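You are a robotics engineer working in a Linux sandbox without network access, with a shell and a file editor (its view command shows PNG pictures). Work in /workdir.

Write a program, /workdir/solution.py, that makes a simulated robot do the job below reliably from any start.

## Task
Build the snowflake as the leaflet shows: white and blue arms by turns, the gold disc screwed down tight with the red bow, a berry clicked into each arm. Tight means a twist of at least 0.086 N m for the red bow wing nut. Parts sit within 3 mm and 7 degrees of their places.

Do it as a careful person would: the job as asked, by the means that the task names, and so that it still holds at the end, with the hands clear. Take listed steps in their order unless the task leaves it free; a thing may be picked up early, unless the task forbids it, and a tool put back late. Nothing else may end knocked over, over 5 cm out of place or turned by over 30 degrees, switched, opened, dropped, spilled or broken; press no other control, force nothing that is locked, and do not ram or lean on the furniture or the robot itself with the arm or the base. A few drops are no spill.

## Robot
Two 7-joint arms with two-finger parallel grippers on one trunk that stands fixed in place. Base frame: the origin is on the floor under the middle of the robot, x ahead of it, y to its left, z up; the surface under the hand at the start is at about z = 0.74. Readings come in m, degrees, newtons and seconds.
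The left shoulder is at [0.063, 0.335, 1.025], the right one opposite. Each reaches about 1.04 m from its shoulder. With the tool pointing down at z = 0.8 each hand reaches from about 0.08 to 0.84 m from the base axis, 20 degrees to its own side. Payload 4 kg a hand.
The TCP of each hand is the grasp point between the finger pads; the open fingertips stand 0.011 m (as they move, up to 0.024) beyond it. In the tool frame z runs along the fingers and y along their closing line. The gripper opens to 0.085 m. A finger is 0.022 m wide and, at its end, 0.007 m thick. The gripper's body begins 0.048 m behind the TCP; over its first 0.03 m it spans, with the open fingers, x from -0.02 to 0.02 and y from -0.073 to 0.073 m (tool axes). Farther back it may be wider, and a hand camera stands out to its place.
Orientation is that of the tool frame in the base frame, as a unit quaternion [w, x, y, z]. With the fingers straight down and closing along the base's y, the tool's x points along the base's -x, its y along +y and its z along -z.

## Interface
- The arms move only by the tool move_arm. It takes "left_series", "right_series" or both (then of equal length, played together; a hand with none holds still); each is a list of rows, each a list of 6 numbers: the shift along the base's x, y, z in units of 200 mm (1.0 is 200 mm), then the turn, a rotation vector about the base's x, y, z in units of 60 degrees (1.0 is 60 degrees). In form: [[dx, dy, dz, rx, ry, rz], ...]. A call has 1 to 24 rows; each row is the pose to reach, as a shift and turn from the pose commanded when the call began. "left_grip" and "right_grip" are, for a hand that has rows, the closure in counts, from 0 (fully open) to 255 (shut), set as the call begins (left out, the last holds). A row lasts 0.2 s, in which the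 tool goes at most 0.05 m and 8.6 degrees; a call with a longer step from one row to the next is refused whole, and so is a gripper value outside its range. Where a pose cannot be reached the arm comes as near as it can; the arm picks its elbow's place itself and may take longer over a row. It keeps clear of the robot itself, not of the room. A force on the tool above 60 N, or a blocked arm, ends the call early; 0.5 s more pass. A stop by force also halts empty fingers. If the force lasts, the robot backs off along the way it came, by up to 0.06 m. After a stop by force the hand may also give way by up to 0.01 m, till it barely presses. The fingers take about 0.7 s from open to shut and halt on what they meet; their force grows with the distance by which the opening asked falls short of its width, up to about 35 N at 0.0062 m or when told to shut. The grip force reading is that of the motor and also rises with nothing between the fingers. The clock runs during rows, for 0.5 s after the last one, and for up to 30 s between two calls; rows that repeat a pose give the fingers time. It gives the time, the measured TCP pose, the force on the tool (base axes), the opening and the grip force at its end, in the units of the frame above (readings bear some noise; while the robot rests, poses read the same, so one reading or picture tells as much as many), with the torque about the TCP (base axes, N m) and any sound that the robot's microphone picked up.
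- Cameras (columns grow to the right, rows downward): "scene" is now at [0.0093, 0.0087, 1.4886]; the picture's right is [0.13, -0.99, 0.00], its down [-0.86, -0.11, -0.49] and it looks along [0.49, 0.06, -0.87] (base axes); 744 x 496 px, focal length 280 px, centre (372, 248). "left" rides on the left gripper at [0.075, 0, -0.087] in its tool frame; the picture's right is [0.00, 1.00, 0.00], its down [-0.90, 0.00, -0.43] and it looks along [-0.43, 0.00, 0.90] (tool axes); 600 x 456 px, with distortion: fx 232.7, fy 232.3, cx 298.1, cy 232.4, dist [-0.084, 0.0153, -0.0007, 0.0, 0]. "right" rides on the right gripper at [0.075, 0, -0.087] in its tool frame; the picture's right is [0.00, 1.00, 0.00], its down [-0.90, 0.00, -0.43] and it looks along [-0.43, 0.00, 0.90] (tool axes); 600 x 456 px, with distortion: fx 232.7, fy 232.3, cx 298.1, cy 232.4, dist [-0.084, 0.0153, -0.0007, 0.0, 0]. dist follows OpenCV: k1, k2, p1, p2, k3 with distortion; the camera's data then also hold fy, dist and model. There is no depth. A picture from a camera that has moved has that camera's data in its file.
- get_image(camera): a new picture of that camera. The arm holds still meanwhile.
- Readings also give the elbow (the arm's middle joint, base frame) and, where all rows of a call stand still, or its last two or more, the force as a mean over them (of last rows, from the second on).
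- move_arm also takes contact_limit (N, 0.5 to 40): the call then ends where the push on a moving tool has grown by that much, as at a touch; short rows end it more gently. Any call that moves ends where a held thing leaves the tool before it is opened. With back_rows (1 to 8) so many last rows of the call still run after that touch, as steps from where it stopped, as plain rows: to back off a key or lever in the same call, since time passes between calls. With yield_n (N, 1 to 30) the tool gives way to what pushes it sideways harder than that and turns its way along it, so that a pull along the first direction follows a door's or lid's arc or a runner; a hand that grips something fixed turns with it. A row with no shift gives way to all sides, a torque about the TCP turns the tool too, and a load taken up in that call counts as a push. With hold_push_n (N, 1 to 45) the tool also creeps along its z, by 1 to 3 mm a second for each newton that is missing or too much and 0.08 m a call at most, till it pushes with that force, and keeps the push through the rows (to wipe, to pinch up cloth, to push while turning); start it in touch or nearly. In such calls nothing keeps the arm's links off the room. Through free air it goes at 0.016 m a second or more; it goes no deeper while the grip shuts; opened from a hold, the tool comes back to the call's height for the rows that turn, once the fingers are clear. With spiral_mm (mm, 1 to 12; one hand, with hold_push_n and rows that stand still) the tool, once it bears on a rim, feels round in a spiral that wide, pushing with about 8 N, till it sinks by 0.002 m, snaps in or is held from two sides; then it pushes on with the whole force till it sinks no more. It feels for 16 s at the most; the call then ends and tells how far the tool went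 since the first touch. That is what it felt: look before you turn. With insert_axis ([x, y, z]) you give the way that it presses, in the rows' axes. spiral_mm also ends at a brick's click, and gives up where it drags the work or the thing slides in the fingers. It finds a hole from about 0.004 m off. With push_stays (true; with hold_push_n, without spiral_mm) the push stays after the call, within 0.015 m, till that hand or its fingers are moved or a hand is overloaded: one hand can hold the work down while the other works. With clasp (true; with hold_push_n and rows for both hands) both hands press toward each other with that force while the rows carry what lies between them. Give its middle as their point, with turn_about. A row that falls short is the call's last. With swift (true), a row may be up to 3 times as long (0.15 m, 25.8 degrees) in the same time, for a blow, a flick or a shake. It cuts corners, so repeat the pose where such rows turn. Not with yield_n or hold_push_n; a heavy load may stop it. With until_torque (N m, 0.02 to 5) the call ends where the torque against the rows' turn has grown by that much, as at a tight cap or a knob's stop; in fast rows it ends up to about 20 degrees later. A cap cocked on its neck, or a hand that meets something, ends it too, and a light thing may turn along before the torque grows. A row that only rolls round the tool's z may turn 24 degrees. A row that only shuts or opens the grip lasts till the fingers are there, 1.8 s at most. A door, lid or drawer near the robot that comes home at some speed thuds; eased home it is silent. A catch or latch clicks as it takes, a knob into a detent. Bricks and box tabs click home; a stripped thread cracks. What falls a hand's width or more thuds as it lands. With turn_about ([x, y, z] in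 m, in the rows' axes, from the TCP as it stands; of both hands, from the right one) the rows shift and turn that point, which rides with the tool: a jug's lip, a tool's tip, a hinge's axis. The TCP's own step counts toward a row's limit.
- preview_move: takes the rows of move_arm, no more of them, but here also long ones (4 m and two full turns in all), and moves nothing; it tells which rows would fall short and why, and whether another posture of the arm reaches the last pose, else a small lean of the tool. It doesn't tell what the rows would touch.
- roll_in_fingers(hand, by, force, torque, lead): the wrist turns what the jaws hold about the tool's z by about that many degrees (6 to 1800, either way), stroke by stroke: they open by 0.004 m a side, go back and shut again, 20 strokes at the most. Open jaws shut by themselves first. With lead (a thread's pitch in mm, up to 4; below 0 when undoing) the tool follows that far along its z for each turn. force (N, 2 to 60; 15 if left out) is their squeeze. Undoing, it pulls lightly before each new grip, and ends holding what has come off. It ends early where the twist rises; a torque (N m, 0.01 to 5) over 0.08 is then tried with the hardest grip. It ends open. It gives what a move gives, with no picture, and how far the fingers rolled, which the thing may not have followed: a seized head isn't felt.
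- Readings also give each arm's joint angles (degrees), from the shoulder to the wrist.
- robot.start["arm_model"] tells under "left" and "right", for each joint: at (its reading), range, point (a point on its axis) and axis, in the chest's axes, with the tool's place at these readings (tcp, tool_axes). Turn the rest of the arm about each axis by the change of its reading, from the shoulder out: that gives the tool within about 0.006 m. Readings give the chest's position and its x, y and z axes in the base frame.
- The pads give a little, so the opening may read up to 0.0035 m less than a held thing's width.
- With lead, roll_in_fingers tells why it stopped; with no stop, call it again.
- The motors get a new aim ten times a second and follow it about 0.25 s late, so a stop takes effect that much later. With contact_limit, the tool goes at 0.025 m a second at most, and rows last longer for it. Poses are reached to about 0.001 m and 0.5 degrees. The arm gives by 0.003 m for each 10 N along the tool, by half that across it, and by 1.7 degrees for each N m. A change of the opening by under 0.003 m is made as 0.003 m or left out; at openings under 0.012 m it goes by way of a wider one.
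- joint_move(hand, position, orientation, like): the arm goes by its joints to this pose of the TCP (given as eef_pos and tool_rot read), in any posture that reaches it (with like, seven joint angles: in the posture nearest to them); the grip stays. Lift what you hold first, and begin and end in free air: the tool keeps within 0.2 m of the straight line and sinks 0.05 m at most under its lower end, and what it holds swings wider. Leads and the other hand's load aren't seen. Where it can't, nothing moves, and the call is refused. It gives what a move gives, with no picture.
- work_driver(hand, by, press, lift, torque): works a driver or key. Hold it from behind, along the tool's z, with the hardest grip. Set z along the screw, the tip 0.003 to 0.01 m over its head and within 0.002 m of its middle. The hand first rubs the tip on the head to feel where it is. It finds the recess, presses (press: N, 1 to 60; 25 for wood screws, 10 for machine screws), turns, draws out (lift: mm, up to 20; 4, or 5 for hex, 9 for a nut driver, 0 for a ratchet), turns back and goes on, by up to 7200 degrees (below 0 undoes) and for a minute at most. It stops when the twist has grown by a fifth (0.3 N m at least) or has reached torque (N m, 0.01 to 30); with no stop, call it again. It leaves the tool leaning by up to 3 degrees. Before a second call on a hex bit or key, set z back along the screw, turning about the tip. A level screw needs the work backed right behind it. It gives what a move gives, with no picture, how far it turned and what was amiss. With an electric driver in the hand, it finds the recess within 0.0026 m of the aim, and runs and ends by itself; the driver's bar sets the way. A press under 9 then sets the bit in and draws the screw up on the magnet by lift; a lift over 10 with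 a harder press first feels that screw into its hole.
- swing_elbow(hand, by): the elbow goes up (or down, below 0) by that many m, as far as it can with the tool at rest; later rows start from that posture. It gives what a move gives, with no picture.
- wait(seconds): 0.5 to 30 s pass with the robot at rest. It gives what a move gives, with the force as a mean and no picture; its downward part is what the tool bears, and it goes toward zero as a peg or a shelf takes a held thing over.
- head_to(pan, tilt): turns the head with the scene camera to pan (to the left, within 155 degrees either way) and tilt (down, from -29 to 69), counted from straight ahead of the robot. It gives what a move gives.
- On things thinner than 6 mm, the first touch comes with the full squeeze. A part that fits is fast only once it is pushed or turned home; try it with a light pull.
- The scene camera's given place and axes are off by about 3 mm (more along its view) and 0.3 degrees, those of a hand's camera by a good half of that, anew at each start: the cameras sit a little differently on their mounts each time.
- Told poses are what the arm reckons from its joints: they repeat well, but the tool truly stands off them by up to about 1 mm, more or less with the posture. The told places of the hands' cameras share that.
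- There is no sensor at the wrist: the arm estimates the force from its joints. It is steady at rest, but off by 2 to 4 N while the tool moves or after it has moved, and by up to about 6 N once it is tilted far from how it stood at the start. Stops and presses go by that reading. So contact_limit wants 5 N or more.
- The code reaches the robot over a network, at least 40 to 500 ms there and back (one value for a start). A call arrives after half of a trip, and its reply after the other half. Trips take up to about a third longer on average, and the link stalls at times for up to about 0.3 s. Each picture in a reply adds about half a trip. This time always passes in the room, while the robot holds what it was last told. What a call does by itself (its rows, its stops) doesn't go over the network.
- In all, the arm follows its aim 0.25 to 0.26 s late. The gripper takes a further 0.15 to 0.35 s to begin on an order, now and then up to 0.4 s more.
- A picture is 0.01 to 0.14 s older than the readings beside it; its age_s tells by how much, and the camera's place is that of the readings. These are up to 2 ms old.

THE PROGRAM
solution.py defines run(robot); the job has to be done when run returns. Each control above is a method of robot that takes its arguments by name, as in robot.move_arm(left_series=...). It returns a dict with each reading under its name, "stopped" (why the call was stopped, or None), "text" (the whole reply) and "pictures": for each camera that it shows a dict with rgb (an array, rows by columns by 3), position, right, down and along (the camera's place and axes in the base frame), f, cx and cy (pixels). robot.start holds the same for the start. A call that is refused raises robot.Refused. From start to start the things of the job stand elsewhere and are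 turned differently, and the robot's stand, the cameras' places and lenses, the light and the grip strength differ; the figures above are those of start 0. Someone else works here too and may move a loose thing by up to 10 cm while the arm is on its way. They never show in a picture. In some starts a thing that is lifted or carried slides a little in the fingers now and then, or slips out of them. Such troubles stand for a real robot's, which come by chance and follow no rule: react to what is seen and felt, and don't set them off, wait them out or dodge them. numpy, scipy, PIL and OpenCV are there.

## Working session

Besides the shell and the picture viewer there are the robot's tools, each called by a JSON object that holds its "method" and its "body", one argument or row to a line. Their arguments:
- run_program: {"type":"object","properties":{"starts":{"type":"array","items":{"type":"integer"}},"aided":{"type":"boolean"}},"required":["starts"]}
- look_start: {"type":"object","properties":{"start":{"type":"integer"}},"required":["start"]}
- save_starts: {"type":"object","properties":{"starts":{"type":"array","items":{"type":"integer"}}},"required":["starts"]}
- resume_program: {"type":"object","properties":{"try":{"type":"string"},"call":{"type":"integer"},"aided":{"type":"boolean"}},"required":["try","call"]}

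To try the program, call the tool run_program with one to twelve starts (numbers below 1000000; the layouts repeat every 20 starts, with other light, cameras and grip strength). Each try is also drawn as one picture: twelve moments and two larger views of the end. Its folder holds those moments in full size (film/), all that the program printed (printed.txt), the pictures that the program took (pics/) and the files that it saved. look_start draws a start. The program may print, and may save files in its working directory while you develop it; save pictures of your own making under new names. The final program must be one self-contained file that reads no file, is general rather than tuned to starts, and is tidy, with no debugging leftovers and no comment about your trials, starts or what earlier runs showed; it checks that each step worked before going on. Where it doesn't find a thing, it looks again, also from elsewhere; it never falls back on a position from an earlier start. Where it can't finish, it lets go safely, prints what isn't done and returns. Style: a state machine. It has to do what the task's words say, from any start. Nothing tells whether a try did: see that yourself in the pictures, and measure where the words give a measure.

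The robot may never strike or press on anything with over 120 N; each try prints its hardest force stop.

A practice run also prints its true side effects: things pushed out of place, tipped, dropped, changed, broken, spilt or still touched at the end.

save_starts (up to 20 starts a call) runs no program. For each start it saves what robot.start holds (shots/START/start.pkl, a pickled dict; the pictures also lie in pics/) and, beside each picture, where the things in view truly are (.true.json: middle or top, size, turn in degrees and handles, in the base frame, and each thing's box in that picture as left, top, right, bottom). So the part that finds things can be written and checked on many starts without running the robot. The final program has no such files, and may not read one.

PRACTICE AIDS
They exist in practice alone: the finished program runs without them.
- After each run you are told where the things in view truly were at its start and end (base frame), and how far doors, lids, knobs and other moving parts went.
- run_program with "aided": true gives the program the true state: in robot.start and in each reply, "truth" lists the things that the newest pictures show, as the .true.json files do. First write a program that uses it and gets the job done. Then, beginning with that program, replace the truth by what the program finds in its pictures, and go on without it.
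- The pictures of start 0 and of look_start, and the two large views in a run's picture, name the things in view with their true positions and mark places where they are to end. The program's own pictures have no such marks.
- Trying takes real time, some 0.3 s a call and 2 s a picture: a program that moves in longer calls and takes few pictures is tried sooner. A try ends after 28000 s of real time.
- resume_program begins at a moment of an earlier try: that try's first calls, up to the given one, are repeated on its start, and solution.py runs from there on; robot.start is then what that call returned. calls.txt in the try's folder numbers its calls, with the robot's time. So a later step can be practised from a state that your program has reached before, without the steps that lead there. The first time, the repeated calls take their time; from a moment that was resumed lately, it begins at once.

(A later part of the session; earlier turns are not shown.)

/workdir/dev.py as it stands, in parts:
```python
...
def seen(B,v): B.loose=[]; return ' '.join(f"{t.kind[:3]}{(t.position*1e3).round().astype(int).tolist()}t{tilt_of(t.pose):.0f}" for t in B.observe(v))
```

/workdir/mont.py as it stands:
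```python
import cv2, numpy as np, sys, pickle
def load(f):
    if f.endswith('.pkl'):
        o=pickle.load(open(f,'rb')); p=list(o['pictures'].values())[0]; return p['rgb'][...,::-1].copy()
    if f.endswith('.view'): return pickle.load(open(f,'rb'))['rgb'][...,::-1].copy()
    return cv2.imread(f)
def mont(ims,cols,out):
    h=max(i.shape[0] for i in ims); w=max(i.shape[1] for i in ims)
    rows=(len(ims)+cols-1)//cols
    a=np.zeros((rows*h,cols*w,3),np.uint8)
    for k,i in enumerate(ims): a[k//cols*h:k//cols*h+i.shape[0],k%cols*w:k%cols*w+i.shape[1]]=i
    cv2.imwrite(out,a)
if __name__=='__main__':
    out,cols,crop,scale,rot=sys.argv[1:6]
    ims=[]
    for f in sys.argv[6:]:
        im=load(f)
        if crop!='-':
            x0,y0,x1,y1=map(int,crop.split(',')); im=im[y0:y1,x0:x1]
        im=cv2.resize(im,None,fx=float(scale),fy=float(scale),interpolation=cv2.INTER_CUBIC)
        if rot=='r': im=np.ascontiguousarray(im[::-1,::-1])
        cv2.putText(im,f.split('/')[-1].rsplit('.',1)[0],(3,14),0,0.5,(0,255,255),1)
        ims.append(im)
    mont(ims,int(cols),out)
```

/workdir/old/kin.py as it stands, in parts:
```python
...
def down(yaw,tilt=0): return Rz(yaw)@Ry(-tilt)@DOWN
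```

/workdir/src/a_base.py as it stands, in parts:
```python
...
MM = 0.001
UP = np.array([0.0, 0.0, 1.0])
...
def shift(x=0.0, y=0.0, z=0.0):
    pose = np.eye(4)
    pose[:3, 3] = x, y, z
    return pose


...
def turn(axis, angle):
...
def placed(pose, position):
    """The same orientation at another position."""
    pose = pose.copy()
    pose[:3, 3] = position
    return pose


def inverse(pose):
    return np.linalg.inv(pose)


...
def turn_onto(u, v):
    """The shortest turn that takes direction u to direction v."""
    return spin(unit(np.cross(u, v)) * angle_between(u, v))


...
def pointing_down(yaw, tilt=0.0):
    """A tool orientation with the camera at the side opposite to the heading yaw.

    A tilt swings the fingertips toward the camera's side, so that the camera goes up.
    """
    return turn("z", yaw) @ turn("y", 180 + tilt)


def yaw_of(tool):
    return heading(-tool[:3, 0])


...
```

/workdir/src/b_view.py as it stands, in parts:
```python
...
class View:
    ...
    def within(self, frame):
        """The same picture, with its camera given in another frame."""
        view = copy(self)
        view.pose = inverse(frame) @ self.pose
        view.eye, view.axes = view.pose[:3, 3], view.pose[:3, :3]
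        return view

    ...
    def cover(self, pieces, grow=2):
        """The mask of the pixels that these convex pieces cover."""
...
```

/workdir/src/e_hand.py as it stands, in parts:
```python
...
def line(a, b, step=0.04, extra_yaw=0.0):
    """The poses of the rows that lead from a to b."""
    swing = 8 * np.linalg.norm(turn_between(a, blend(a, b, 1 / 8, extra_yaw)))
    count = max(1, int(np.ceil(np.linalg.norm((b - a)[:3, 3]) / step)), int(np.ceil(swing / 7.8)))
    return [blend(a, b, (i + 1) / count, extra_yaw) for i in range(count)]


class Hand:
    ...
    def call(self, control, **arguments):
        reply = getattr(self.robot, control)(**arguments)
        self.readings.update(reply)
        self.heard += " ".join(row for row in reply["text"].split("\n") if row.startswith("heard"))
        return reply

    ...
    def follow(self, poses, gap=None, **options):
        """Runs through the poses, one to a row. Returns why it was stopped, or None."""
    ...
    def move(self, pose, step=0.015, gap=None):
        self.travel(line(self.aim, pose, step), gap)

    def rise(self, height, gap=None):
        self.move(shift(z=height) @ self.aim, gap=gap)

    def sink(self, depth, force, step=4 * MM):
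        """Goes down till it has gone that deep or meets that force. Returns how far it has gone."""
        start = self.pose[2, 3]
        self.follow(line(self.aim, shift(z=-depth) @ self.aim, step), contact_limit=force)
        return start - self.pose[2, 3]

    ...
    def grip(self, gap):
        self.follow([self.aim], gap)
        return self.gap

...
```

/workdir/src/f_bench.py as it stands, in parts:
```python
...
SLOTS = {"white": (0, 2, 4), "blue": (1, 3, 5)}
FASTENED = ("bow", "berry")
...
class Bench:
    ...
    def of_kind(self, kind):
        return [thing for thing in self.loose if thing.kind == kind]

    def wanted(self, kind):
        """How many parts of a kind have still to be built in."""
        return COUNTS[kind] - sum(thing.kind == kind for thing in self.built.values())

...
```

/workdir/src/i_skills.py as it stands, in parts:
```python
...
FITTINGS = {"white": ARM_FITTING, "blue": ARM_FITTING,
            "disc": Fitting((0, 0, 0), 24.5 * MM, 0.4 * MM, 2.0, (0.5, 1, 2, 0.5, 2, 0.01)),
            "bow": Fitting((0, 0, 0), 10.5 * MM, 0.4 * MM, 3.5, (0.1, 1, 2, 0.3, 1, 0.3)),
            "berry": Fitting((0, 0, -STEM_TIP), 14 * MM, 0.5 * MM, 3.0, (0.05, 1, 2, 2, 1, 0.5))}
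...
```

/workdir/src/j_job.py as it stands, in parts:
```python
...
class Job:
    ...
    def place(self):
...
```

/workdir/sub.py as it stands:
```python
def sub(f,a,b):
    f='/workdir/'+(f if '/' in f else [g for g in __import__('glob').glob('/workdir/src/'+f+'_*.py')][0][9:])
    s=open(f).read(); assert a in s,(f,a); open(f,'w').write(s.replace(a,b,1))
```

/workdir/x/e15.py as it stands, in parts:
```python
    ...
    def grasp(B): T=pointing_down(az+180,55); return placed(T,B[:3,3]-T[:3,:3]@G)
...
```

```bash
cd /workdir && cat src/c_shape.py; cat x/dbg.py; cat sm.sh lg.sh build.sh
```

```text
# ---------------------------------------------------------------- the parts' shapes

# Colour mixes that are high on a part and fall across its edge.
WHITE = (0.34, 0.33, 0.33)
BLUE = (-0.7, 0.0, 1.0)
GOLD = (0.6, 0.4, -1.0)
RED = (1.0, -1.25, 0.25)
PINK = (0.4, -1.4, 1.0)
WOOD = (0.2, 0.8, -0.9)
DARK = (-0.34, -0.33, -0.33)
ANY = None          # a step in any colour, either way


@dataclass
class Edges:
    """Points on a part's edges, with the way along the edge and the way out of the part."""
    points: np.ndarray
    along: np.ndarray
    outward: np.ndarray
    mix: tuple

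    def where(self, keep):
        return Edges(self.points[keep], self.along[keep], self.outward[keep], self.mix)


def outline_edges(outline, z, mix, step=1.2 * MM):
    """The edges of a level face whose outline runs counter-clockwise."""
    points, along = [], []
    for a, b in zip(outline, np.roll(outline, -1, 0)):
        length = np.linalg.norm(b - a)
        count = int((length - 1.2 * MM) / step) + 1
        for s in length / 2 + (np.arange(count) - (count - 1) / 2) * step:
            points.append([*(a + (b - a) * s / length), z])
            along.append([*(b - a) / length, 0.0])
    return Edges(np.array(points), np.array(along), np.cross(along, UP), mix)


def circle_edges(radius, z, mix, count, hole=False, x=0.0):
    radial = ring(1.0, 0.0, count)
    return Edges(radial * radius + [x, 0, z], np.cross(UP, radial), -radial if hole else radial, mix)


def outline_seen_from(eye, pieces, mix, step=0.9 * MM):
    """The edges along which a union of convex pieces stands out, as seen from eye."""
    way = unit(np.vstack(pieces).mean(0) - eye)
    right = unit(np.cross(way, np.eye(3)[np.argmin(abs(way))]))
    axes = np.array([right, np.cross(way, right)]).T

    def picture(points):
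        return ((points - eye) @ axes / ((points - eye) @ way)[:, None] * 1000).astype(np.float32)

    corners = [piece[cv2.convexHull(picture(piece), returnPoints=False)[:, 0]] for piece in pieces]
    points, along, outward = [], [], []
    for k, hull in enumerate(corners):
        sides = np.roll(hull, -1, 0) - hull
        counts = np.maximum(np.round(np.linalg.norm(sides, axis=1) / step), 1).astype(int)
        side = np.repeat(np.arange(len(hull)), counts)
        share = np.concatenate([(np.arange(n) + 0.5) / n for n in counts])
        mine = hull[side] + sides[side] * share[:, None]
        normal = unit(np.cross(sides[side], mine - eye))
        normal *= np.sign(np.sum(normal * (mine - hull.mean(0)), 1))[:, None]
        keep = np.ones(len(mine), bool)
        probe = picture(mine + normal * 0.8 * MM)
        for other in corners[:k] + corners[k + 1:]:
            a = picture(other)
            e, d = np.roll(a, -1, 0) - a, probe[:, None] - a
            cross = e[:, 0] * d[..., 1] - e[:, 1] * d[..., 0]
            keep &= ~((cross >= 0).all(1) | (cross <= 0).all(1))
        points.append(mine[keep])
        along.append(unit(sides[side])[keep])
        outward.append(normal[keep])
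    return Edges(np.vstack(points), np.vstack(along), np.vstack(outward), mix)


def mirrored(half):
    """A whole outline in metres from its left half in mm, listed from tail to tip."""
    half = np.array(half, float)
    return np.vstack([half * [1, -1], half[half[:, 1] > 0][::-1]]) * MM


class Shape:
    """A part's edges to find it by and its convex pieces, in its own frame."""
    fixed_edges = ()
    pieces = ()

    def edges(self, eye):
        return self.fixed_edges


class ArmShape(Shape):
    """x runs to the tip; the origin lies on the top face between the long branches' ends."""
    OUTLINE = mirrored([
        (-44.2, 10.55), (-26.9, 6.0), (-26.9, 8), (-12.1, 8), (-3.5, 22.9), (0, 24.35), (3.3, 22.95),
        (4.85, 18.9), (-1.45, 8), (2.8, 8.1), (6.15, 10.4), (10.7, 11.15), (15, 10.2), (17.9, 8.05),
        (22.6, 8.05), (27.8, 17.05), (31.2, 18.35), (34.45, 16.95), (36, 13.1), (33.1, 8), (35.8, 8.3),
        (48.4, 0)])

    def __init__(self, mix, squash=1.0):
        self.mix = mix
        outline = self.OUTLINE * [1, squash]
        hole = circle_edges(2.9 * MM, 0, mix, 16, hole=True, x=ARM_HOLE)
        hole.points[:, 1] *= squash
        self.fixed_edges = [outline_edges(outline, 0, mix), hole]
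        count = len(outline)
        spans = [[0, 1], [2, 3, 14, 20, 21], [9, 10, 11, 12, 13]]
        groups = [span + [count - 1 - i for i in span] for span in spans]
        for branch in ([3, 4, 5, 6, 7, 8], [14, 15, 16, 17, 18, 19]):
            groups += [branch, [count - 1 - i for i in branch]]
        self.pieces = [prism(outline[group], -ARM_THICK + (4 * MM if k == 0 else 0), 0)
                       for k, group in enumerate(groups)]


class HubShape(Shape):
    """The origin lies on the top face at the stud; x runs through a slot."""

    def __init__(self):
        sector = np.array([(42, -6.55, 0), (24.4, -11.25, 0), (24.4, 11.25, 0), (42, 6.55, 0),
                           (42, 24.25, 0)]) * MM
        self.outline = np.vstack([apply(turn("z", 60 * k), sector) for k in range(6)])[:, :2]
        self.fixed_edges = [outline_edges(self.outline, 0, WHITE)]
        self.pieces = [prism(self.outline[4::5], -HUB_TOP, 0),
                       np.vstack([ring(3 * MM, 0, 8), ring(3 * MM, STUD_TOP - HUB_TOP, 8)])]

    def rim(self):
        """The hub with only its outer edges, which stay in sight when its slots are filled."""
        edges = self.fixed_edges[0]
        radial = np.sum(edges.points * edges.outward, 1)
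        shape = Shape()
        shape.fixed_edges = [edges.where((radial > 41 * MM) & (np.linalg.norm(edges.points, axis=1) > 43.2 * MM))]
        shape.pieces = self.pieces
        return shape


class DiscShape(Shape):
    """The origin lies in the middle of the underside."""

    def __init__(self):
        self.pieces = [np.vstack([ring(DISC_RADIUS, 0, 72), ring(DISC_RADIUS, 3 * MM, 72)]),
                       np.vstack([ring(BOSS_WIDTH / 2, 3 * MM), ring(BOSS_WIDTH / 2, DISC_HEIGHT)])]
        self.hole = circle_edges(3.2 * MM, DISC_HEIGHT, GOLD, 24, hole=True)

    def edges(self, eye):
        return [outline_seen_from(eye, self.pieces, GOLD, 3 * MM), self.hole]


class BowShape(Shape):
    """The origin lies at the mouth of the thread, z along the thread and x along the wings."""

    def __init__(self):
        wing = np.array([(6, -2.7), (19.1, -7.3), (20.7, -5.2), (20.7, 5.2), (19.1, 7.3), (6, 2.7)]) * MM
        knot = np.vstack([ring(7.2 * MM, 0), ring(7.2 * MM, 11 * MM), ring(5.3 * MM, BOW_HEIGHT)])
        self.pieces = [knot] + [prism(wing * sign, 0, 12.5 * MM) for sign in (1, -1)]

    def edges(self, eye):
        return [outline_seen_from(eye, self.pieces, RED)]


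class BerryShape(Shape):
    """The origin lies in the middle of the ball, and the stem runs along -z."""

    def __init__(self):
        lifts = np.radians(np.arange(-75, 90, 30))
        ball = np.vstack([ring(BALL_RADIUS * np.cos(a), BALL_RADIUS * np.sin(a), 12) for a in lifts])
        self.stem = np.vstack([ring(STEM_RADIUS, -BERRY_SEAT, 16), ring(STEM_RADIUS, 1.4 * MM - STEM_TIP, 16),
                               ring(STEM_RADIUS - 1.1 * MM, -STEM_TIP, 16)])
        self.pieces = [ball, self.stem]
        sides = np.repeat([[0, 1.0, 0], [0, -1.0, 0]], 5, 0)
        depths = np.tile(np.linspace(10.5 * MM, STEM_TIP - 1.5 * MM, 5), 2)
        self.flanks = Edges(sides * STEM_RADIUS - np.outer(depths, UP), np.tile(UP, (10, 1)), sides, WOOD)

    def edges(self, eye):
        way, distance = unit(eye), np.linalg.norm(eye)
        radial = apply(turn_onto(UP, way + 1e-6), ring(1.0, 0.0, 48))
        lean = BALL_RADIUS / distance
        outward = radial * np.sqrt(1 - lean ** 2) + way * lean
        ball = Edges(outward * BALL_RADIUS, np.cross(way, radial), outward, RED)
        stem = outline_seen_from(eye, [self.stem], WOOD, 0.6 * MM)
        sight = unit(stem.points - eye)
        off_ball = np.linalg.norm(np.cross(sight, eye), axis=1) > BALL_RADIUS + 0.8 * MM
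        return [ball.where(outward[:, 2] > -0.55), stem.where(off_ball & (stem.points[:, 2] < -9.5 * MM))]


class BoardShape(Shape):
    """The work board with its berry rack; the origin lies on the top face under the hub."""

    def __init__(self):
        self.fixed_edges = [outline_edges(rectangle(*BOARD_BOX), 0, DARK, 12 * MM)]
        self.pieces = [box(*BOARD_BOX, -BOARD_THICK, 0), box(*RACK_BOX, 0, RACK_TOP)]


class LeafletShape(Shape):
    """A card that leans back on a stand; the origin lies in the middle of its foot, x to its back."""

    def __init__(self):
        depth, width, height = LEAFLET_SIZE
        foot, run = shift(-depth / 2, 0, 5 * MM), [LEAFLET_LEAN, height - 5 * MM]
        corners = rectangle(0, np.hypot(*run), -width / 2, width / 2)
        face, lean = outline_edges(corners, 0, WHITE, 20 * MM), turn("y", -heading(run))
        self.fixed_edges = [Edges(apply(foot @ lean, face.points), apply(lean, face.along),
                                  apply(lean, face.outward), WHITE)]
        self.pieces = [box(LEAFLET_LEAN * k / 16 - depth / 2, depth / 2, -width / 2, width / 2,
                           height * k / 16, height * (k + 1) / 16) for k in range(16)]


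class AnyColour(Shape):
    """A shape whose colour is not to be relied on, as in the hand's shadow or in a glare."""

    def __init__(self, shape):
        self.shape = shape

    def edges(self, eye):
        return [replace(edges, mix=ANY) for edges in self.shape.edges(eye)]


ARMS = {"white": ArmShape(WHITE), "blue": ArmShape(BLUE)}
HUB, DISC, BOW, BERRY = HubShape(), DiscShape(), BowShape(), BerryShape()
BOARD, LEAFLET = BoardShape(), LeafletShape()
SHAPES = {**ARMS, "disc": DISC, "bow": BOW, "berry": BERRY}
CLOUDS = {kind: surface(shape.pieces, 4 * MM) for kind, shape in SHAPES.items()}


# ---------------------------------------------------------------- fitting a shape to pictures

@dataclass
class Fit:
    pose: np.ndarray
    match: float        # the share of the edge points in sight that have an edge right at them
    seen: float         # the share of the edge points that are in sight
    matches: list       # match for each group of edges

    def good(self, match=0.6, seen=0.3):
        return self.match >= match and self.seen >= seen


def search_edges(view, edges, pose, reach, hidden):
    """Looks across each projected edge point for the three strongest steps in colour.

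    Returns how the points move across their edges with the pose, and the steps' offsets in pixels.
    """
    points = apply(pose, edges.points)
    pixels = view.project(points)
    shown = view.shows(pixels, hidden) if len(points) else np.zeros(0, bool)
    points, pixels = points[shown], pixels[shown]
    slope = np.stack([view.project(points + step) - pixels for step in np.eye(3) * 1e-5], -1) / 1e-5
    along = unit(np.einsum("nij,nj->ni", slope, edges.along[shown] @ pose[:3, :3].T))
    outward = np.einsum("nij,nj->ni", slope, edges.outward[shown] @ pose[:3, :3].T)
    across = along[:, ::-1] * [1, -1]
    across *= np.sign(np.sum(across * outward, 1))[:, None]
    steps = np.arange(-reach - 1.25, reach + 1.3, 0.25)
    lines = pixels[:, None] + steps[:, None] * across[:, None]
    mixes = [edges.mix] if edges.mix else [(0.6, 0, 0), (0, 0.6, 0), (0, 0, 0.6)]
    profiles = np.array([sum(sample(view.channel(mix), lines + k * along[:, None]) for k in (-0.7, 0, 0.7)) / 3
                         for mix in mixes])
    falls, steps = profiles[..., :-8] - profiles[..., 8:], steps[4:-4]
    fall = falls[0] if edges.mix else np.linalg.norm(falls, axis=0)
    before, here, after = fall[:, :-2], fall[:, 1:-1], fall[:, 2:]
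    peak = (here >= before) & (here > after) & (here > 7) & (here > 0.3 * fall.max(1, keepdims=True, initial=0))
    exact = steps[1:-1] + 0.125 * (before - after) / np.minimum(before - 2 * here + after, -1e-6)
    best = np.argsort(-here * peak, axis=1)[:, :3]
    offsets = np.take_along_axis(np.where(peak, exact, 1e3), best, 1)
    pull = np.einsum("ni,nij->nj", across, slope)
    jacobian = np.c_[pull * MM, np.cross(points - pose[:3, 3], pull) * np.pi / 180, np.ones(len(points))]
    return jacobian, offsets


def fit(views, shape, start, slack, reaches=(6, 4, 2.5, 1.5), hidden=None, prior=None):
    """Moves a shape from the pose start till its edges lie on those of the pictures.

    slack tells how far the pose may lie from prior (start, if there is none): in mm along the
    base axes and in degrees about them. hidden holds a mask for each view, else the fingers hide.
    """
    pose, bloom = start.copy(), 0.0
    prior = start if prior is None else prior
    stiffness = 1 / np.r_[slack, 0.15] ** 2
    hidden = hidden or [None] * len(views)
    for reach in reaches:
        found, total = [], 0
        for view, mask in zip(views, hidden):
            for edges in shape.edges(apply(inverse(pose), view.eye)):
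                found.append(search_edges(view, edges, pose, reach, mask))
                total += len(edges.points)
        jacobian, offsets = (np.vstack(part) for part in zip(*found))
        if len(offsets) < 8:
            return Fit(pose, 0.0, 0.0, [0.0] * len(found))
        gone = np.r_[(pose - prior)[:3, 3] / MM, turn_between(prior, pose), 0.0]
        step = np.r_[np.zeros(6), bloom]
        for width in np.geomspace(reach * 0.6, max(reach * 0.2, 0.35), 6):
            misses = offsets - (jacobian @ step)[:, None]
            miss = misses[np.arange(len(misses)), abs(misses).argmin(1)]
            weight = (abs(miss) < 100) / (1 + (miss / width) ** 2) ** 2 / max(width, 0.6) ** 2
            normal = jacobian.T @ (jacobian * weight[:, None]) + np.diag(stiffness)
            step += np.linalg.solve(normal, jacobian.T @ (weight * miss) - stiffness * (gone + step))
        pose = placed(spin(step[3:6]) @ pose, pose[:3, 3] + step[:3] * MM)
        bloom = step[6]
    hit = abs(offsets - (jacobian @ step)[:, None]).min(1) < 0.7
    groups = np.split(hit, np.cumsum([len(part[1]) for part in found])[:-1])
    return Fit(pose, float(hit.mean()), len(hit) / total, [g.sum() / max(len(g), 1) for g in groups])


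def best_fit(views, shape, starts, slack, **options):
    fits = [fit(views, shape, start, slack, **options) for start in starts]
    return max(fits, key=lambda f: f.match * np.sqrt(f.seen))




# ---- development wrapper
import pickle, time, traceback, sys
np.set_printoptions(precision=3, suppress=True, linewidth=200)
_log=open('log.txt','w'); _S={'job':None,'n':0,'views':[]}
def desc(P): return '%s ypr%s'%((P[:3,3]*1000).round(1),Rotation.from_matrix(P[:3,:3]).as_euler('ZYX',degrees=True).round(1))
def L(*a):
    j=_S['job']; print('%6.1f'%(j.hands[0].readings['clock'] if j else 0),*a,file=_log,flush=True)
def wrap_(cls,name,after=None,before=None):
    f=getattr(cls,name) if cls else globals()[name]
    def g(*a,**k):
        if before: before(*a,**k)
        r=f(*a,**k)
        if after: after(r,*a,**k)
        return r
    if cls: setattr(cls,name,g)
    else: globals()[name]=g
def pdesc(p): return 'none' if not p.thing else f"{p.thing.kind} {desc(p.thing.pose)} d{p.thing.distance:.2f} {p.hand.name} cost {p.cost:.1f} g{p.grasp.cost:.1f} key {p.key} tool {desc(p.grasp.tool)} place {desc(p.place)}"
def _look(v,h):
    _S['views'].append(dict({k:x for k,x in v.__dict__.items() if k not in('rgb','channels','fingers')},name=h.name,gap=h.gap,call=_S['n']))
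    L('  look',len(_S['views'])-1,'call',_S['n'],h.name,desc(v.tool),'gap',h.gap)
wrap_(Hand,'look',_look)
def _state(n):
    def b(j): _S['job']=j; L(n.upper(),'call',_S['n'],'cpu %.0f'%time.process_time())
    return b
for st in State:
    if st.name!='DONE': wrap_(Job,st.name.lower(),before=_state(st.name))
wrap_(None,'next_move',lambda r,*a:L('  plan',pdesc(r)))
wrap_(None,'held_thing',lambda r,h,v,*a:L('   held',desc(inverse(v.tool)@r.pose),'m %.2f'%_S['fit'].match,np.round(_S['fit'].matches,2)))
def _fit(r,*a,**k): _S['fit']=r
wrap_(None,'fit',_fit); wrap_(None,'best_fit',_fit)
wrap_(Skills,'seat',lambda r,s,v,key,*a:L('   seat',key,desc(r),'m %.2f seen %.2f'%(_S['fit'].match,_S['fit'].seen)))
wrap_(Hand,'sink',lambda r,h,d,f,*a:L('   sink %.1f of %.1f'%(r*1e3,d*1e3),h.reading('force'),h.readings['stopped'],h.heard))
wrap_(Hand,'push',lambda r,h,d,f:L('   push %.1f %d N'%(d*1e3,f),r,desc(h.pose),'peak',_S.get('peak')),lambda h,*a:_S.update(peak=[]))
wrap_(Hand,'travel',lambda r,h,*a:_S.get('peak',[]).append(round(float(h.reading('force')[2]))))
wrap_(Hand,'can_follow',lambda r,h,p:r or L('   cannot follow',h.name,np.degrees(h.joints).round(),desc(p[-1]),_S['last']['text'][:150]))
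wrap_(Skills,'sight',lambda r,s,v,kind,key:L('   sight',key,None if r[0] is None else desc(inverse(r[1])@r[0]),'m %.2f seen %.2f'%(_S['fit'].match,_S['fit'].seen)))
wrap_(Bench,'adopt',lambda r,b,t:r and L('   ADOPT',t.kind,desc(t.pose)))
wrap_(None,'standing_berry',_fit)
wrap_(Hand,'grip',lambda r,h,g:L('   grip %.1f -> %.1f'%(g*1e3,r*1e3),h.reading('grip_force')))
wrap_(Hand,'repose',lambda r,h,p:L('   repose',h.name,np.degrees(h.joints).round()))
wrap_(Pilot,'fly',lambda r,p,h,g,*a,**k:L('   flew',h.name,desc(h.pose),np.degrees(h.joints).round()))
wrap_(Bench,'observe',lambda r,b,*a:L('   saw',' '.join(f"{t.kind[:3]}{(t.position*1e3).round().astype(int).tolist()}t{tilt_of(t.pose):.0f}" for t in r),'missing',b.missing()))
class Counting:
    def __init__(s,r): s.r=r; s.start=r.start; s.Refused=r.Refused
    def __getattr__(s,n):
        def f(**k):
            _S['n']+=1
            _S['last']=r=getattr(s.r,n)(**k)
            if n=='swing_elbow': L('   swing')
            return r
        return f
_print=print
def print(*a,**k):
    if 'file' not in k: L('**',*a); a=('%.0f'%_S['job'].hands[0].readings['clock'],)+tuple(str(x)[:110] for x in a)
    _print(*a,**k)
def run(robot):
    try: Job(Counting(robot)).run()
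    except Exception: L(traceback.format_exc()); _print(traceback.format_exc()[-900:])
    b=_S['job'].bench; _print('cpu %.0f'%time.process_time()); pickle.dump((b.board,b.leaflet),open('bench.pkl','wb'))
    pickle.dump(_S['views'],open('views.pkl','wb'))
#!/bin/bash
# one line per pick: what was planned, how it went
python3 - "$@" <<'P'
import sys,re,glob
for run in sys.argv[1:]:
    print('==',run); plan=''; out=[]; looks=0
    for l in open(glob.glob(f'/workdir/runs/{run}*')[0]+'/log.txt'):
        l=re.sub(r'\s+',' ',l).replace('[ ','[').strip(); t=l.split(' ')[0]
        m=re.search(r'plan (\w+) \[(.*?)\] ypr\[(.*?)\] d\S+ (\w+) cost (\S+) g(\S+) key (.*?) tool .*? ypr\[(.*?)\] place \[(.*?)\]',l)
        r=lambda s:','.join(str(round(float(x))) for x in s.split()[:2])
        if m: plan=f"{m[1][:3]}@{r(m[2])} {m[4][0]} c{m[5]} g{m[6]} t{r(m[8]).split(',')[1]} ->{m[7][-2] if m[7]!='None' else 'LAY'+r(m[9])}"
        if ' PICK' in l: out.append(f'\n{t[:-2]} {plan}')
        if ' FASTEN' in l: out.append(f'\n{t[:-2]} FASTEN')
        for w in ('SEARCH','INSPECT','swing','repose','cannot','ADOPT'):
            if ' '+w in l: out.append(w)
        if '**' in l: out.append(l[l.index('**'):][:90])
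        m=re.search(r'push \S+ \d+ N (\w+) .* peak \[(.*)\]',l)
        if m: out.append(f"push {m[1]} {max(map(int,m[2].split(',')))}N")
    print(' '.join(out))
P
#!/bin/bash
# lg.sh run t0 t1 [grep -v pattern]
awk -v a=$2 -v b=$3 '$1>=a && $1<=b' /workdir/runs/$1*/log.txt | grep -v "${4:-flew\|CHOOSE}" | sed -e 's/  */ /g' -e 's/stopped in row [0-9]* ([a-z]* hand): the force on the tool changed.*far along[^h]*/CONTACT /' -e 's/\[ /[/g' | cut -c1-${W:-210}
#!/bin/bash
# ./build.sh            -> the real program
# ./build.sh x/dbg.py   -> the program with a development wrapper appended (its run() wins)
cd /workdir
cat src/[a-z]_*.py "$@" > solution.py
python3 -m py_compile solution.py && wc -l solution.py
```

```bash
cd /workdir && cat x/t12.py; echo ------; cat x/t15.py; echo -----; cat dev.py; echo ----; diff <(sed -n 1,70p old/src_022b/i_skills.py) <(sed -n 1,70p src/i_skills.py); ls runs | tail -20
```

```text
from dev import *
import dev
import re,sys
class H: pass
f0=dev.fit; fs=[]
def spy(*a,**k): r=f0(*a,**k); fs.append(r); return r
dev.fit=spy
for run in sys.argv[2:]:
    V=views(run); d=glob.glob(f'runs/{run}*')[0]; cur=None; load=None; out=[]
    for l in open(d+'/log.txt'):
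        m=re.search(r'look (\d+)',l)
        if m: cur=int(m[1])
        m=re.search(r'plan (\w+) ',l)
        if m: kind=m[1]
        if 'PICK' in l:
            if len(out)>1: print(' '.join(out))
            load=None; out=[]
        m=re.search(r'held \[(.*?)\] ypr\[(.*?)\]',l)
        if m and kind==sys.argv[1]:
            v=V[cur]; h=H(); h.gap=v.gap; h.mount=inverse(v.tool)@v.pose
            first=load is None
            if first:
                P=shift(*np.array(m[1].split(),float)*MM); P[:3,:3]=Rotation.from_euler('ZYX',np.array(m[2].split(),float),degrees=True).as_matrix()
                load=Load(Thing(kind,P),Grasp(None,0,(),(0,1),builds=True),P); P0=P
            h.load=load; fs.clear()
            try: held_thing(h,v,0.0); an=FITTINGS[kind].anchor; e=(apply(load.pose,an)-apply(P0,an))*1e3; out.append(f'{cur}:[{e[0]:.1f} {e[1]:.1f} {e[2]:.1f} r{angle_between(load.pose[:3,2],P0[:3,2]):.0f} m{fs[0].match:.2f}]')
            except Setback: out.append(f'{cur}:LOST m{fs[0].match:.2f}')
            if first: P0=load.pose.copy()
            load.pose=P0.copy()
------
from dev import *
import re,sys
def P(a,b):
    p=shift(*np.array(a.split(),float)*MM); p[:3,:3]=Rotation.from_euler('ZYX',np.array(b.split(),float),degrees=True).as_matrix(); return p
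for run in sys.argv[1:]:
  V=views(run); d=glob.glob(f'runs/{run}*')[0]; st=0
  for l in open(d+'/log.txt'):
    m=re.search(r'plan (\w+) \[(.*?)\] ypr\[(.*?)\]',l)
    if m: kind=m[1]; thing=P(m[2],m[3])
    if ' PICK' in l and kind=='berry': st=1
    m=re.search(r'look (\d+)',l)
    if m and st==1:
        v=V[int(m[1])]; f=fit([v],BERRY,thing,(2,2,.3,1,1,4)); pre=inverse(v.tool)@f.pose; st=2; i=m[1]; t1=v.tool; w=f.pose
    elif m and st==2: v2=V[int(m[1])]; st=3
    m=re.search(r'held \[(.*?)\] ypr\[(.*?)\]',l)
    if m and st==3:
        h=P(m[1],m[2]); st=0
        back=inverse(shift(z=-.05)@v2.tool)@w
        ray=unit((pre-NOM)[:3,3]); perp=np.array([ray[2],0,-ray[0]])
        print(i,'tilt %3.0f'%(180-tilt_of(t1)),'pre',(pre[:3,3]*1e3).round(1),'settled',(back[:3,3]*1e3).round(1),'held',(h[:3,3]*1e3).round(1),'perp %.1f'%((h-back)[:3,3]@perp*1e3),'m %.2f'%f.match)
-----
import glob, pickle, json, time
exec(''.join(open(f).read() for f in sorted(glob.glob('/workdir/src/[a-y]_*.py'))))
from mont import mont
np.set_printoptions(precision=4, suppress=True, linewidth=170)
NOM=np.eye(4); NOM[:3,:3]=Rotation.from_matrix(np.array([[0,1,0],[-0.9026,0,-0.4305],[-0.4305,0,0.9026]]).T).as_matrix(); NOM[:3,3]=[0.075,0,-0.087]
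def pview(p,gap=0.085,hand=True): return View(p,NOM if hand else None,gap)
def pk(f,gap=0.085):
    o=pickle.load(open(f,'rb')); return pview(list(o['pictures'].values())[0],gap)
def png(f,gap=0.085):
    p=json.load(open(f[:-4]+'.json')); p['rgb']=cv2.imread(f)[...,::-1]; return pview(p,gap,'scene' not in f)
def desc(P): return '%s rv%s'%((P[:3,3]*1000).round(2),Rotation.from_matrix(P[:3,:3]).as_euler('ZYX',degrees=True).round(2))
def overlay(v,items,scale=4,size=None,mask=False,centre=None):
    pts=[]
    for shape,pose in items:
        for e in shape.edges(apply(inverse(pose),v.eye)): pts.append(v.project(apply(pose,e.points)))
    allp=np.vstack(pts) if pts else np.array([centre]); c=(allp.min(0)+allp.max(0))/2 if centre is None else np.array(centre)
    size=size or int((allp.max(0)-allp.min(0)).max()+20)
    x0,y0=np.round(c-size/2).astype(int)
    M=np.array([[scale,0,-x0*scale],[0,scale,-y0*scale]],float)
    rgb=v.rgb.copy()
    if mask: rgb[v.fingers>0,0]+=70
    im=cv2.warpAffine(rgb.clip(0,255).astype(np.uint8)[...,::-1],M,(int(size*scale),int(size*scale)),flags=cv2.INTER_CUBIC)
    for p in (allp if pts else []): cv2.circle(im,tuple(np.round((p-[x0,y0])*scale*16).astype(int)),12,(0,255,0),-1,cv2.LINE_AA,4)
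    return im
def vw(f):
    v=View.__new__(View); v.__dict__=pickle.load(open(f,'rb')); v.rgb=v.rgb.astype(np.float32); return v
NOMASK=np.zeros((456,600),np.uint8)
def run_dir(n): return [d for d in sorted(glob.glob(f'/workdir/runs/0[12][09]_start{n}')) if glob.glob(d+'/right_c2.view')][-1]
def truth(n):
    out=[]
    for f in glob.glob(f'/workdir/shots/{n%20}/pics/*.true.json'):
        t=json.load(open(f))
        for x in t['things']:
            if not any(o['name']==x['name'] and np.allclose(o['centre'],x['centre']) for o in out): out.append(x)
    return out
def calibrated(n):
    d=run_dir(n); hub=[x for x in truth(n) if 'hub' in x['name']][0]['centre']; out={}
    for h in ('left','right'):
        vs=[vw(f'{d}/{h}_c{i}.view') for i in range(3)]
        fs=[best_fit([v],HUB,[flat(hub[0]+a,hub[1]+b,.766) for a in (-.003,.003) for b in (-.003,.003)],(4,4,3,.5,.5,3)) for v in vs]
        A=np.vstack([np.c_[np.eye(3)[:,:2],v.tool[:3,:3]] for v in vs]); y=np.concatenate([f.pose[:3,3]-[0,0,.766] for f in fs])
        s=np.linalg.lstsq(A,y,rcond=None)[0]
        for k in ('s0','s1','c0','c1','c2'):
            v=vw(f'{d}/{h}_{k}.view'); v.eye=v.eye-v.tool[:3,:3]@s[2:]; v.pose[:3,3]=v.eye; out[h[0]+k]=v
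    return out,hub
KIND={'white snowflake arm':'white','blue snowflake arm':'blue','gold cover disc':'disc','red berry peg':'berry','red bow wing nut':'bow'}
def middle(t):
    return apply(t.pose,{'white':[.0021,0,-.009],'blue':[.0021,0,-.009],'disc':[0,0,.007],'bow':[0,0,.007],'berry':[0,0,-.0057]}[t.kind])
def compare(things,tr,tol=.003):
    out=[]; left=list(things)
    for x in tr:
        k=KIND.get(x['name'])
        if not k: continue
        c=[t for t in left if t.kind==k and apart(middle(t),x['centre'])<.025]
        if not c: out.append(f"MISS {k} {x['centre']}"); continue
        t=min(c,key=lambda t:apart(middle(t),x['centre'])); left.remove(t)
        e=middle(t)-x['centre']; dt=tilt_of(t.pose)-x['tilt']
        if np.linalg.norm(e)>tol or abs(dt)>8: out.append(f"{k} {x['centre']} err {(e*1000).round(1)} tilt {tilt_of(t.pose):.0f}/{x['tilt']}")
    return out+[f'EXTRA {t.kind} {t.position}' for t in left]
def true_bench(n):
    tr=truth(n); hub=[x for x in tr if 'hub' in x['name']][0]['centre']
    B=Bench(flat(*hub[:2],.749),flat(*hub[:2],.766),flat(hub[0]+.29,hub[1],.74))
    for x in tr:
        k=KIND.get(x['name'])
        if not k: continue
        c=np.array(x['centre'])
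        if k in SLOTS: P=flat(*c,x['yaw']+90)@shift(-.0021,0,.009)
        elif k=='disc': P=flat(*c)@shift(z=-.007)
        elif k=='bow': P=flat(*c,x['yaw'])@turn('x',90 if x['tilt']>60 else 0)@shift(z=-.007)
        elif x['tilt']<10: P=shift(*c)@shift(z=.0057)
        else: P=lying(c,BAZ(x['yaw']),90-x['tilt'])@shift(z=.0057)
        B.loose.append(Thing(k,P,.2))
    return B
BAZ=lambda y:y
def views(run):
    d=glob.glob(f'/workdir/runs/{run}*')[0]; ds=pickle.load(open(d+'/views.pkl','rb'))
    fs=[f for f in sorted(glob.glob(d+'/pics/*.png'),key=lambda f:int(f.split('/')[-1].split('_')[0])) if 'scene' not in f and '/000_' not in f]
    assert len(fs)==len(ds),(len(fs),len(ds))
    class Lazy:
        def __len__(s): return len(ds)
        def __getitem__(s,i):
            v=View.__new__(View); v.__dict__=dict(ds[i]); v.rgb=cv2.imread(fs[i])[...,::-1].astype(np.float32); v.channels={}; v.file=fs[i]
            v.fingers=v.cover([apply(v.tool,p) for p in finger_pieces(v.gap)]); return v
    return Lazy()
def show(ims,name='o.png',cols=3):
    ims=[(i.rgb[...,::-1].astype(np.uint8) if hasattr(i,'rgb') else i) for i in ims]
    H=max(i.shape[0] for i in ims); W=max(i.shape[1] for i in ims); rows=-(-len(ims)//cols)
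    o=np.zeros((rows*H,min(cols,len(ims))*W,3),np.uint8)
    for k,i in enumerate(ims): o[k//cols*H:k//cols*H+i.shape[0],k%cols*W:k%cols*W+i.shape[1]]=i
    cv2.imwrite('/workdir/'+name,o)
def bench_of(run):
    d=glob.glob(f'/workdir/runs/{run}*')[0]
    try: board,l=pickle.load(open(d+'/bench.pkl','rb')); l=None if l is None else board@l
    except FileNotFoundError:
        v=png(sorted(glob.glob(d+'/pics/*scene.png'))[1]); board,_=find_board(v); l=find_leaflet(v,board)
    return Bench(board,board@shift(z=HUB_TOP),l)
def seen(B,v): B.loose=[]; return ' '.join(f"{t.kind[:3]}{(t.position*1e3).round().astype(int).tolist()}t{tilt_of(t.pose):.0f}" for t in B.observe(v))
----
11a12
>     misses: int = 0
26,28c27,29
<             "disc": Fitting((0, 0, 0), 24.5 * MM, 0.4 * MM, 2.0, (2, 1, 0.3, 0.5, 2, 0.01)),
<             "bow": Fitting((0, 0, 0), 10.5 * MM, 0.4 * MM, 3.5, (2, 1, 0.1, 0.3, 1, 0.3)),
<             "berry": Fitting((0, 0, -STEM_TIP), 14 * MM, 0.5 * MM, 3.0, (2, 1, 0.05, 2, 1, 0.5))}
---
>             "disc": Fitting((0, 0, 0), 24.5 * MM, 0.4 * MM, 2.0, (0.5, 1, 2, 0.5, 2, 0.01)),
>             "bow": Fitting((0, 0, 0), 10.5 * MM, 0.4 * MM, 3.5, (0.1, 1, 2, 0.3, 1, 0.3)),
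>             "berry": Fitting((0, 0, -STEM_TIP), 14 * MM, 0.5 * MM, 3.0, (0.05, 1, 2, 2, 1, 0.5))}
31,32c32,33
< def held_thing(hand, view, tolerance=0.7 * MM):
<     """The thing in the hand. Its place between the pads is revised if the picture shows that it has slid.
---
> def held_thing(hand, view, pixels=1.6):
>     """The thing in the hand. Its pose there is revised if the picture shows it off by more than these pixels.
34c35
<     Only an arm is large enough to show how far it lies along the line of sight, which is z here.
---
>     A small thing does not show how far away it is, so it is taken to slide with its weight: along z here.
39,45c40,45
<     shape = SHADED_BERRY if kind == "berry" else SHAPES[kind]
<     if kind in SLOTS and load.grasp.builds:
<         shape = ArmShape(shape.mix, hand.gap / ARM_SPAN)
<     sight = placed(turn_onto(UP, (load.pose - hand.mount)[:3, 3] * [1, 0, 1]), [0, 0, 19 * MM])
<     seen_from, expected = [view.within(view.tool @ sight)], inverse(sight) @ load.pose
<     options = dict(slack=FITTINGS[kind].slack, hidden=[view.fingers * (kind == "disc")], reaches=(3, 2, 1.5))
<     seen = fit(seen_from, shape, expected, **options)
---
>     squash = hand.gap / ARM_SPAN if load.grasp.builds else 1.0
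>     shape = ArmShape(ARMS[kind].mix, squash) if kind in SLOTS else AnyColour(SHAPES[kind])
>     frame = turn_onto(UP, [max(0.0, -view.tool[2, 0]), 0, -view.tool[2, 2]])
>     near, expected, slack = view.within(view.tool @ frame), inverse(frame) @ load.pose, FITTINGS[kind].slack
>     options = dict(slack=slack, hidden=[view.fingers * (kind == "disc")], reaches=(3, 2, 1.5))
>     seen = fit([near], shape, expected, **options)
47,53c47,54
<         slid = [shift(x * MM) @ turn("y", angle) @ expected for x in (-6, -4, -2, 2, 4, 6) for angle in (0, -10, 10)]
<         other = best_fit(seen_from, shape, slid, **options)
<         seen = other if other.match > seen.match + 0.1 else seen
<     moved = np.linalg.norm(apply(seen.pose, CLOUDS[kind]) - apply(expected, CLOUDS[kind]), axis=1).max()
<     if seen.good(0.55) and (moved > tolerance or kind in SLOTS):
<         load.pose = sight @ seen.pose
<     elif not seen.good(0.4):
---
>         slid = [placed(turn("y", angle * slack[4]) @ expected, expected[:3, 3] + [x * slack[0] * MM, 0, z * MM])
>                 for x, z, angle in product((-1, 1), (-3, 0, 3, 6, 9), (-2, 0, 2))]
>         other = best_fit([near], shape, slid, **options)
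>         seen = other if other.match > seen.match + 0.15 else seen
>     moved = near.project(apply(seen.pose, CLOUDS[kind])) - near.project(apply(expected, CLOUDS[kind]))
>     if seen.good(0.55) and (kind in SLOTS or np.linalg.norm(moved, axis=1).max() > pixels):
>         load.pose = frame @ seen.pose
>     elif kind in SLOTS and not seen.good(0.3):
66,67c67
<         self.pilot.go(hand, shift(z=HOVER) @ grasp.tool, grasp.opening)
<         hand.move(shift(z=28 * MM) @ grasp.tool, 0.015)
---
>         self.pilot.go(hand, shift(z=28 * MM) @ grasp.tool, grasp.opening)
019_start5
019_start6
019_start7
019_start8
019_start9
020_start0
020_start1
020_start10
020_start11
020_start2
020_start7
020_start8
020_start9
021_start27
022_start22
022_start33
022_start47
023_start0
024_start40
024_start51
```

```bash
cd /workdir && cp -r src old/src_024 && cat > x/p1.py <<'EOF'
import sys; sys.path.insert(0,'/workdir')
from sub import sub
sub('e','''GIVE = 0.3 * MM         # by how much an arm gives way for each newton''','''GIVE = 1.2 * MM         # by how much an arm may stay behind its aim for each newton''')
sub('e','''        picture = dict(self.robot.get_image(camera=self.name)["pictures"][self.name])''','''        picture = dict(self.call("get_image", camera=self.name)["pictures"][self.name])''')
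sub('e','''        """Goes down till it has gone that deep or meets that force. Returns how far it has gone."""
        start = self.pose[2, 3]
        self.follow(line(self.aim, shift(z=-depth) @ self.aim, step), contact_limit=force)
        return start - self.pose[2, 3]

    def push(self, depth, force, step=1.5 * MM):''','''        """Goes down till it has gone that deep or meets that force. Returns how far it has gone.

        The force is only an estimate, so a touch counts once a second try gets no farther.
        """
        start, goal, before = self.pose[2, 3], shift(z=-depth) @ self.aim, np.inf
        while before - self.pose[2, 3] > 2 * MM:
            before = self.pose[2, 3]
            if not self.follow(line(self.aim, goal, step), contact_limit=force):
                break
        return start - self.pose[2, 3]

    def ease_off(self):
        behind = self.pose[2, 3] - self.aim[2, 3]
        if behind > 1 * MM:
            self.rise(behind)

    def push(self, depth, force, step=2.5 * MM):''')
sub('e','''        self.move(shift(z=self.pose[2, 3] - self.aim[2, 3]) @ self.aim)
        return "snap"''','''        self.ease_off()
        return "snap"''')
sub('i','''(0, 0, 0), 24.5 * MM, 0.4 * MM, 2.0, (0.5, 1, 2, 0.5, 2, 0.01)),''','''(0, 0, 0), 24.5 * MM, 0.6 * MM, 2.0, (2, 1, 0.3, 0.5, 2, 0.01)),''')
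sub('i','''3.5, (0.1, 1, 2, 0.3, 1, 0.3)),''','''3.5, (2, 1, 0.1, 0.3, 1, 0.3)),''')
sub('i','''3.0, (0.05, 1, 2, 2, 1, 0.5))}''','''3.0, (2, 1, 0.05, 2, 1, 0.5))}''')
sub('i','''    slack: tuple            # how far it may have slid in the fingers''','''    slack: tuple            # how far it may have slid in the fingers, with z along the line of sight''')
sub('i','''    A small thing does not show how far away it is, so it is taken to slide with its weight: along z here.
''','''    Only an arm is large enough to show how far away it is; the others are taken to slide up or down.
''')
sub('i','''    frame = turn_onto(UP, [max(0.0, -view.tool[2, 0]), 0, -view.tool[2, 2]])
    near, expected, slack = view.within(view.tool @ frame), inverse(frame) @ load.pose, FITTINGS[kind].slack
''','''    sight = turn_onto(UP, (load.pose - hand.mount)[:3, 3] * [1, 0, 1])
    near, expected, slack = view.within(view.tool @ sight), inverse(sight) @ load.pose, FITTINGS[kind].slack
''')
sub('i','''        slid = [placed(turn("y", angle * slack[4]) @ expected, expected[:3, 3] + [x * slack[0] * MM, 0, z * MM])
                for x, z, angle in product((-1, 1), (-3, 0, 3, 6, 9), (-2, 0, 2))]
''','''        slid = [placed(turn("y", angle * slack[4]) @ expected, expected[:3, 3] + [x * MM, 0, 0])
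                for x, angle in product((-4, -2, 0, 2, 4, 6), (-2, 0, 2))]
''')
sub('i','''        load.pose = frame @ seen.pose
''','''        across, _, along = (view.tool @ sight)[2, :3]
        slide = 0.0 if kind in SLOTS else (seen.pose - expected)[0, 3]
        deeper = (slide - np.clip(slide, -0.5 * MM, 0.5 * MM)) * along / np.copysign(max(abs(across), 0.35), across)
        load.pose = sight @ shift(z=deeper) @ seen.pose
''')
sub('i','''        in_tool = inverse(hand.pose) @ seen.pose
        in_tool[1, 3] = (inverse(grasp.tool) @ thing.pose)[1, 3]
        for gap in grasp.squeezes:
            hand.grip(gap)
''','''        for gap in grasp.squeezes:
            hand.grip(gap)
        in_tool = inverse(hand.pose) @ seen.pose
        in_tool[1, 3] = (inverse(grasp.tool) @ thing.pose)[1, 3]
''')
sub('i','''        """Opens the fingers and lifts them clear."""
        opening, hand.load = hand.load.grasp.opening, None
''','''        """Opens the fingers and lifts them clear."""
        opening, hand.load = hand.load.grasp.opening, None
        hand.ease_off()
''')
sub('i','''        hand.sink(pose[2, 3] - place[2, 3], 5)
''','''        hand.sink(pose[2, 3] - place[2, 3] + 3 * MM, 5)
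''')
sub('i','''        gone = hand.sink(7 * MM, 6, 2 * MM)
        if gone < 4.5 * MM:''','''        gone = hand.sink(10 * MM, 6, 2 * MM)
        if gone < 6.3 * MM:''')
sub('f','''        hidden = view.fingers | view.cover([leaflet] + (held.pieces if held else []), 3)
''','''        known = [thing for thing in self.built.values() if thing.kind in FASTENED] + [held] * bool(held)
        hidden = view.fingers | view.cover([leaflet] + [piece for thing in known for piece in thing.pieces], 3)
''')
sub('f','''            for stale in self.of_kind(kind)[self.wanted(kind) - bool(held and held.kind == kind):]:
                self.loose.remove(stale)
''','''            wanted = self.wanted(kind) - bool(held and held.kind == kind)
            for doubtful in sorted(self.of_kind(kind), key=lambda thing: thing.distance)[wanted and wanted + 2:]:
                self.loose.remove(doubtful)
''')
sub('h','''        """Rows that lead up, across at the lowest safe height, and down; the best routes first."""''','''        """Rows that lead up, across at the lowest safe height, and down; the best routes first.

        On a detour the hand goes across upright, and nearer to the robot.
        """''')
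sub('h','''        for retreat, extra_yaw in product((0.0, 0.08), (0, -360, 360)):
            def across(start, end, step):
                near, far = shift(-retreat) @ start, shift(-retreat) @ end
''','''        for detour, extra_yaw in product((False, True), (0, -360, 360)):
            def across(start, end, step):
                near, far = (placed(pointing_down(yaw_of(pose)), pose[:3, 3] - [0.08, 0, 0]) if detour else pose
                             for pose in (start, end))
''')
sub('h','''10 * level + 5 * retreat, rows''','''10 * level + 0.4 * detour, rows''')
EOF
python3 x/p1.py && ./build.sh x/dbg.py && awk 'length>120' src/*.py; grep -n "get_image" -A12 runs/024_start40/calls.txt | head -30; ./py x/t12.py berry 024_start40 024_start51
```

```text
2159 solution.py
8:8 15.9 s get_image
9-9 17.5 s preview_move
10-10 22.3 s move_arm
11:11 22.5 s get_image
12-12 23.4 s preview_move
13-13 27.1 s move_arm
14:14 27.3 s get_image
15-15 28.2 s preview_move
16-16 31.9 s move_arm
17:17 32.0 s get_image
18-18 32.9 s preview_move
19-19 35.7 s move_arm
20:20 35.9 s get_image
21-21 37.2 s preview_move
22-22 39.9 s move_arm
23:23 40.1 s get_image
24-24 41.5 s preview_move
25-25 43.8 s move_arm
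26-26 44.0 s preview_move
27-27 48.1 s move_arm
28:28 48.3 s get_image
29-29 49.2 s preview_move
30-30 52.9 s move_arm
31:31 53.0 s get_image
32-32 54.2 s preview_move
33-33 57.9 s move_arm
34:34 58.1 s get_image
35-35 59.1 s preview_move
36-36 64.0 s move_arm
37:37 64.1 s get_image
49:[-0.0 -0.0 0.1 r0 m0.91] 50:[-0.0 0.0 0.1 r0 m0.92]
89:[-0.1 0.0 -0.0 r0 m0.97] 90:[-0.3 0.0 -0.1 r0 m0.92] 91:[-0.3 -0.1 -0.1 r1 m0.72]
95:[-0.0 0.1 0.0 r0 m0.78] 96:[-0.2 -0.0 -0.0 r0 m0.73]
100:[0.1 0.0 -0.1 r0 m0.94] 101:[-0.1 0.1 0.0 r0 m0.96] 102:[0.0 0.1 -0.0 r0 m0.84]
108:[0.1 0.0 -0.1 r0 m0.81] 109:[0.0 0.1 0.1 r0 m0.80] 110:[0.1 0.0 0.1 r0 m0.88]
116:[0.0 0.0 0.1 r0 m0.96] 117:[-0.1 -0.2 -0.1 r0 m0.70]
121:[-0.0 0.0 0.0 r0 m0.94] 122:[-0.0 0.5 0.0 r1 m0.70]
126:[0.0 -0.0 -0.0 r0 m0.97] 127:[-0.0 0.1 -0.1 r0 m0.86] 128:[0.0 0.0 -0.1 r0 m0.88] 129:[0.1 0.1 -0.1 r0 m0.94]
135:[-0.0 0.0 -0.0 r0 m0.81] 136:[-0.1 0.1 -0.2 r0 m0.85]
140:[0.0 -0.0 0.1 r0 m0.97] 141:[-0.1 0.0 -0.1 r0 m0.81]
145:[0.0 -0.1 -0.1 r0 m0.98] 146:[-0.2 -0.0 -0.1 r0 m0.85] 147:[-0.4 -0.0 -0.2 r0 m0.74] 148:[-0.3 -0.0 -0.2 r0 m0.72] 149:[-0.4 -0.0 -0.2 r0 m0.77]
155:[0.0 0.0 0.0 r0 m0.22] 156:[0.0 0.0 0.0 r0 m0.24]
160:[0.0 0.0 0.1 r0 m0.96] 161:[-0.0 0.1 0.1 r0 m0.85]
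18:[0.0 0.1 0.1 r0 m1.00] 19:[-0.0 -0.1 0.0 r0 m0.89]
103:[0.0 -0.0 -0.0 r0 m0.97] 104:[0.1 -0.1 0.0 r1 m0.81] 105:[0.0 -0.1 0.0 r0 m0.74] 106:[-0.2 -0.1 -0.1 r1 m0.70] 107:[0.1 -0.1 0.0 r0 m0.74]
113:[0.1 0.0 -0.1 r1 m0.91] 114:[0.5 0.5 0.4 r1 m0.80] 115:[0.2 -0.1 0.3 r0 m0.88]
121:[0.0 -0.0 0.1 r0 m0.94] 122:[-0.1 0.0 -0.0 r0 m0.89]
126:[0.4 0.1 0.5 r1 m0.85] 127:[-0.2 -0.0 -0.0 r0 m0.90]
131:[0.0 -0.0 0.2 r1 m1.00] 132:[-0.0 0.0 -0.0 r0 m0.81]
136:[0.1 -0.0 0.1 r0 m0.85] 137:[-0.1 0.1 0.0 r0 m0.89]
141:[0.0 -0.0 0.0 r0 m0.94] 142:[0.2 -0.2 0.2 r0 m0.80] 143:[0.1 -0.1 0.2 r0 m0.85]
147:[-0.0 -0.1 0.0 r0 m0.96] 148:[-0.1 0.0 -0.1 r0 m0.85]
152:[0.1 0.1 0.0 r0 m0.91] 153:[-0.2 -0.0 -0.1 r0 m0.87] 154:[0.2 0.1 -0.1 r1 m0.81]
158:[0.1 -0.0 0.0 r0 m0.87] 159:[-0.2 0.0 -0.2 r0 m0.76]
163:[0.0 -0.0 0.1 r0 m0.74] 164:[-0.3 0.0 -0.1 r0 m0.77]
168:[-0.0 0.0 0.0 r0 m0.95] 169:[-0.1 0.1 -0.1 r0 m0.90] 170:[0.1 0.1 -0.0 r0 m0.94]
182:[0.4 0.0 1.3 r0 m0.93] 183:[-0.0 0.1 -0.0 r0 m0.93]
187:[0.0 0.0 0.0 r0 m0.94] 188:[-0.1 -0.4 -0.0 r1 m0.80] 189:[0.3 -0.1 0.1 r0 m0.81]
199:[0.0 0.0 0.1 r0 m0.86] 200:[0.4 0.0 0.4 r1 m0.87]
204:[0.0 0.0 0.1 r0 m0.91] 205:[-0.1 -0.0 -0.1 r0 m0.94]
209:[-0.0 -0.0 -0.0 r0 m0.95] 210:[-0.1 0.0 -0.1 r0 m0.84]
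```

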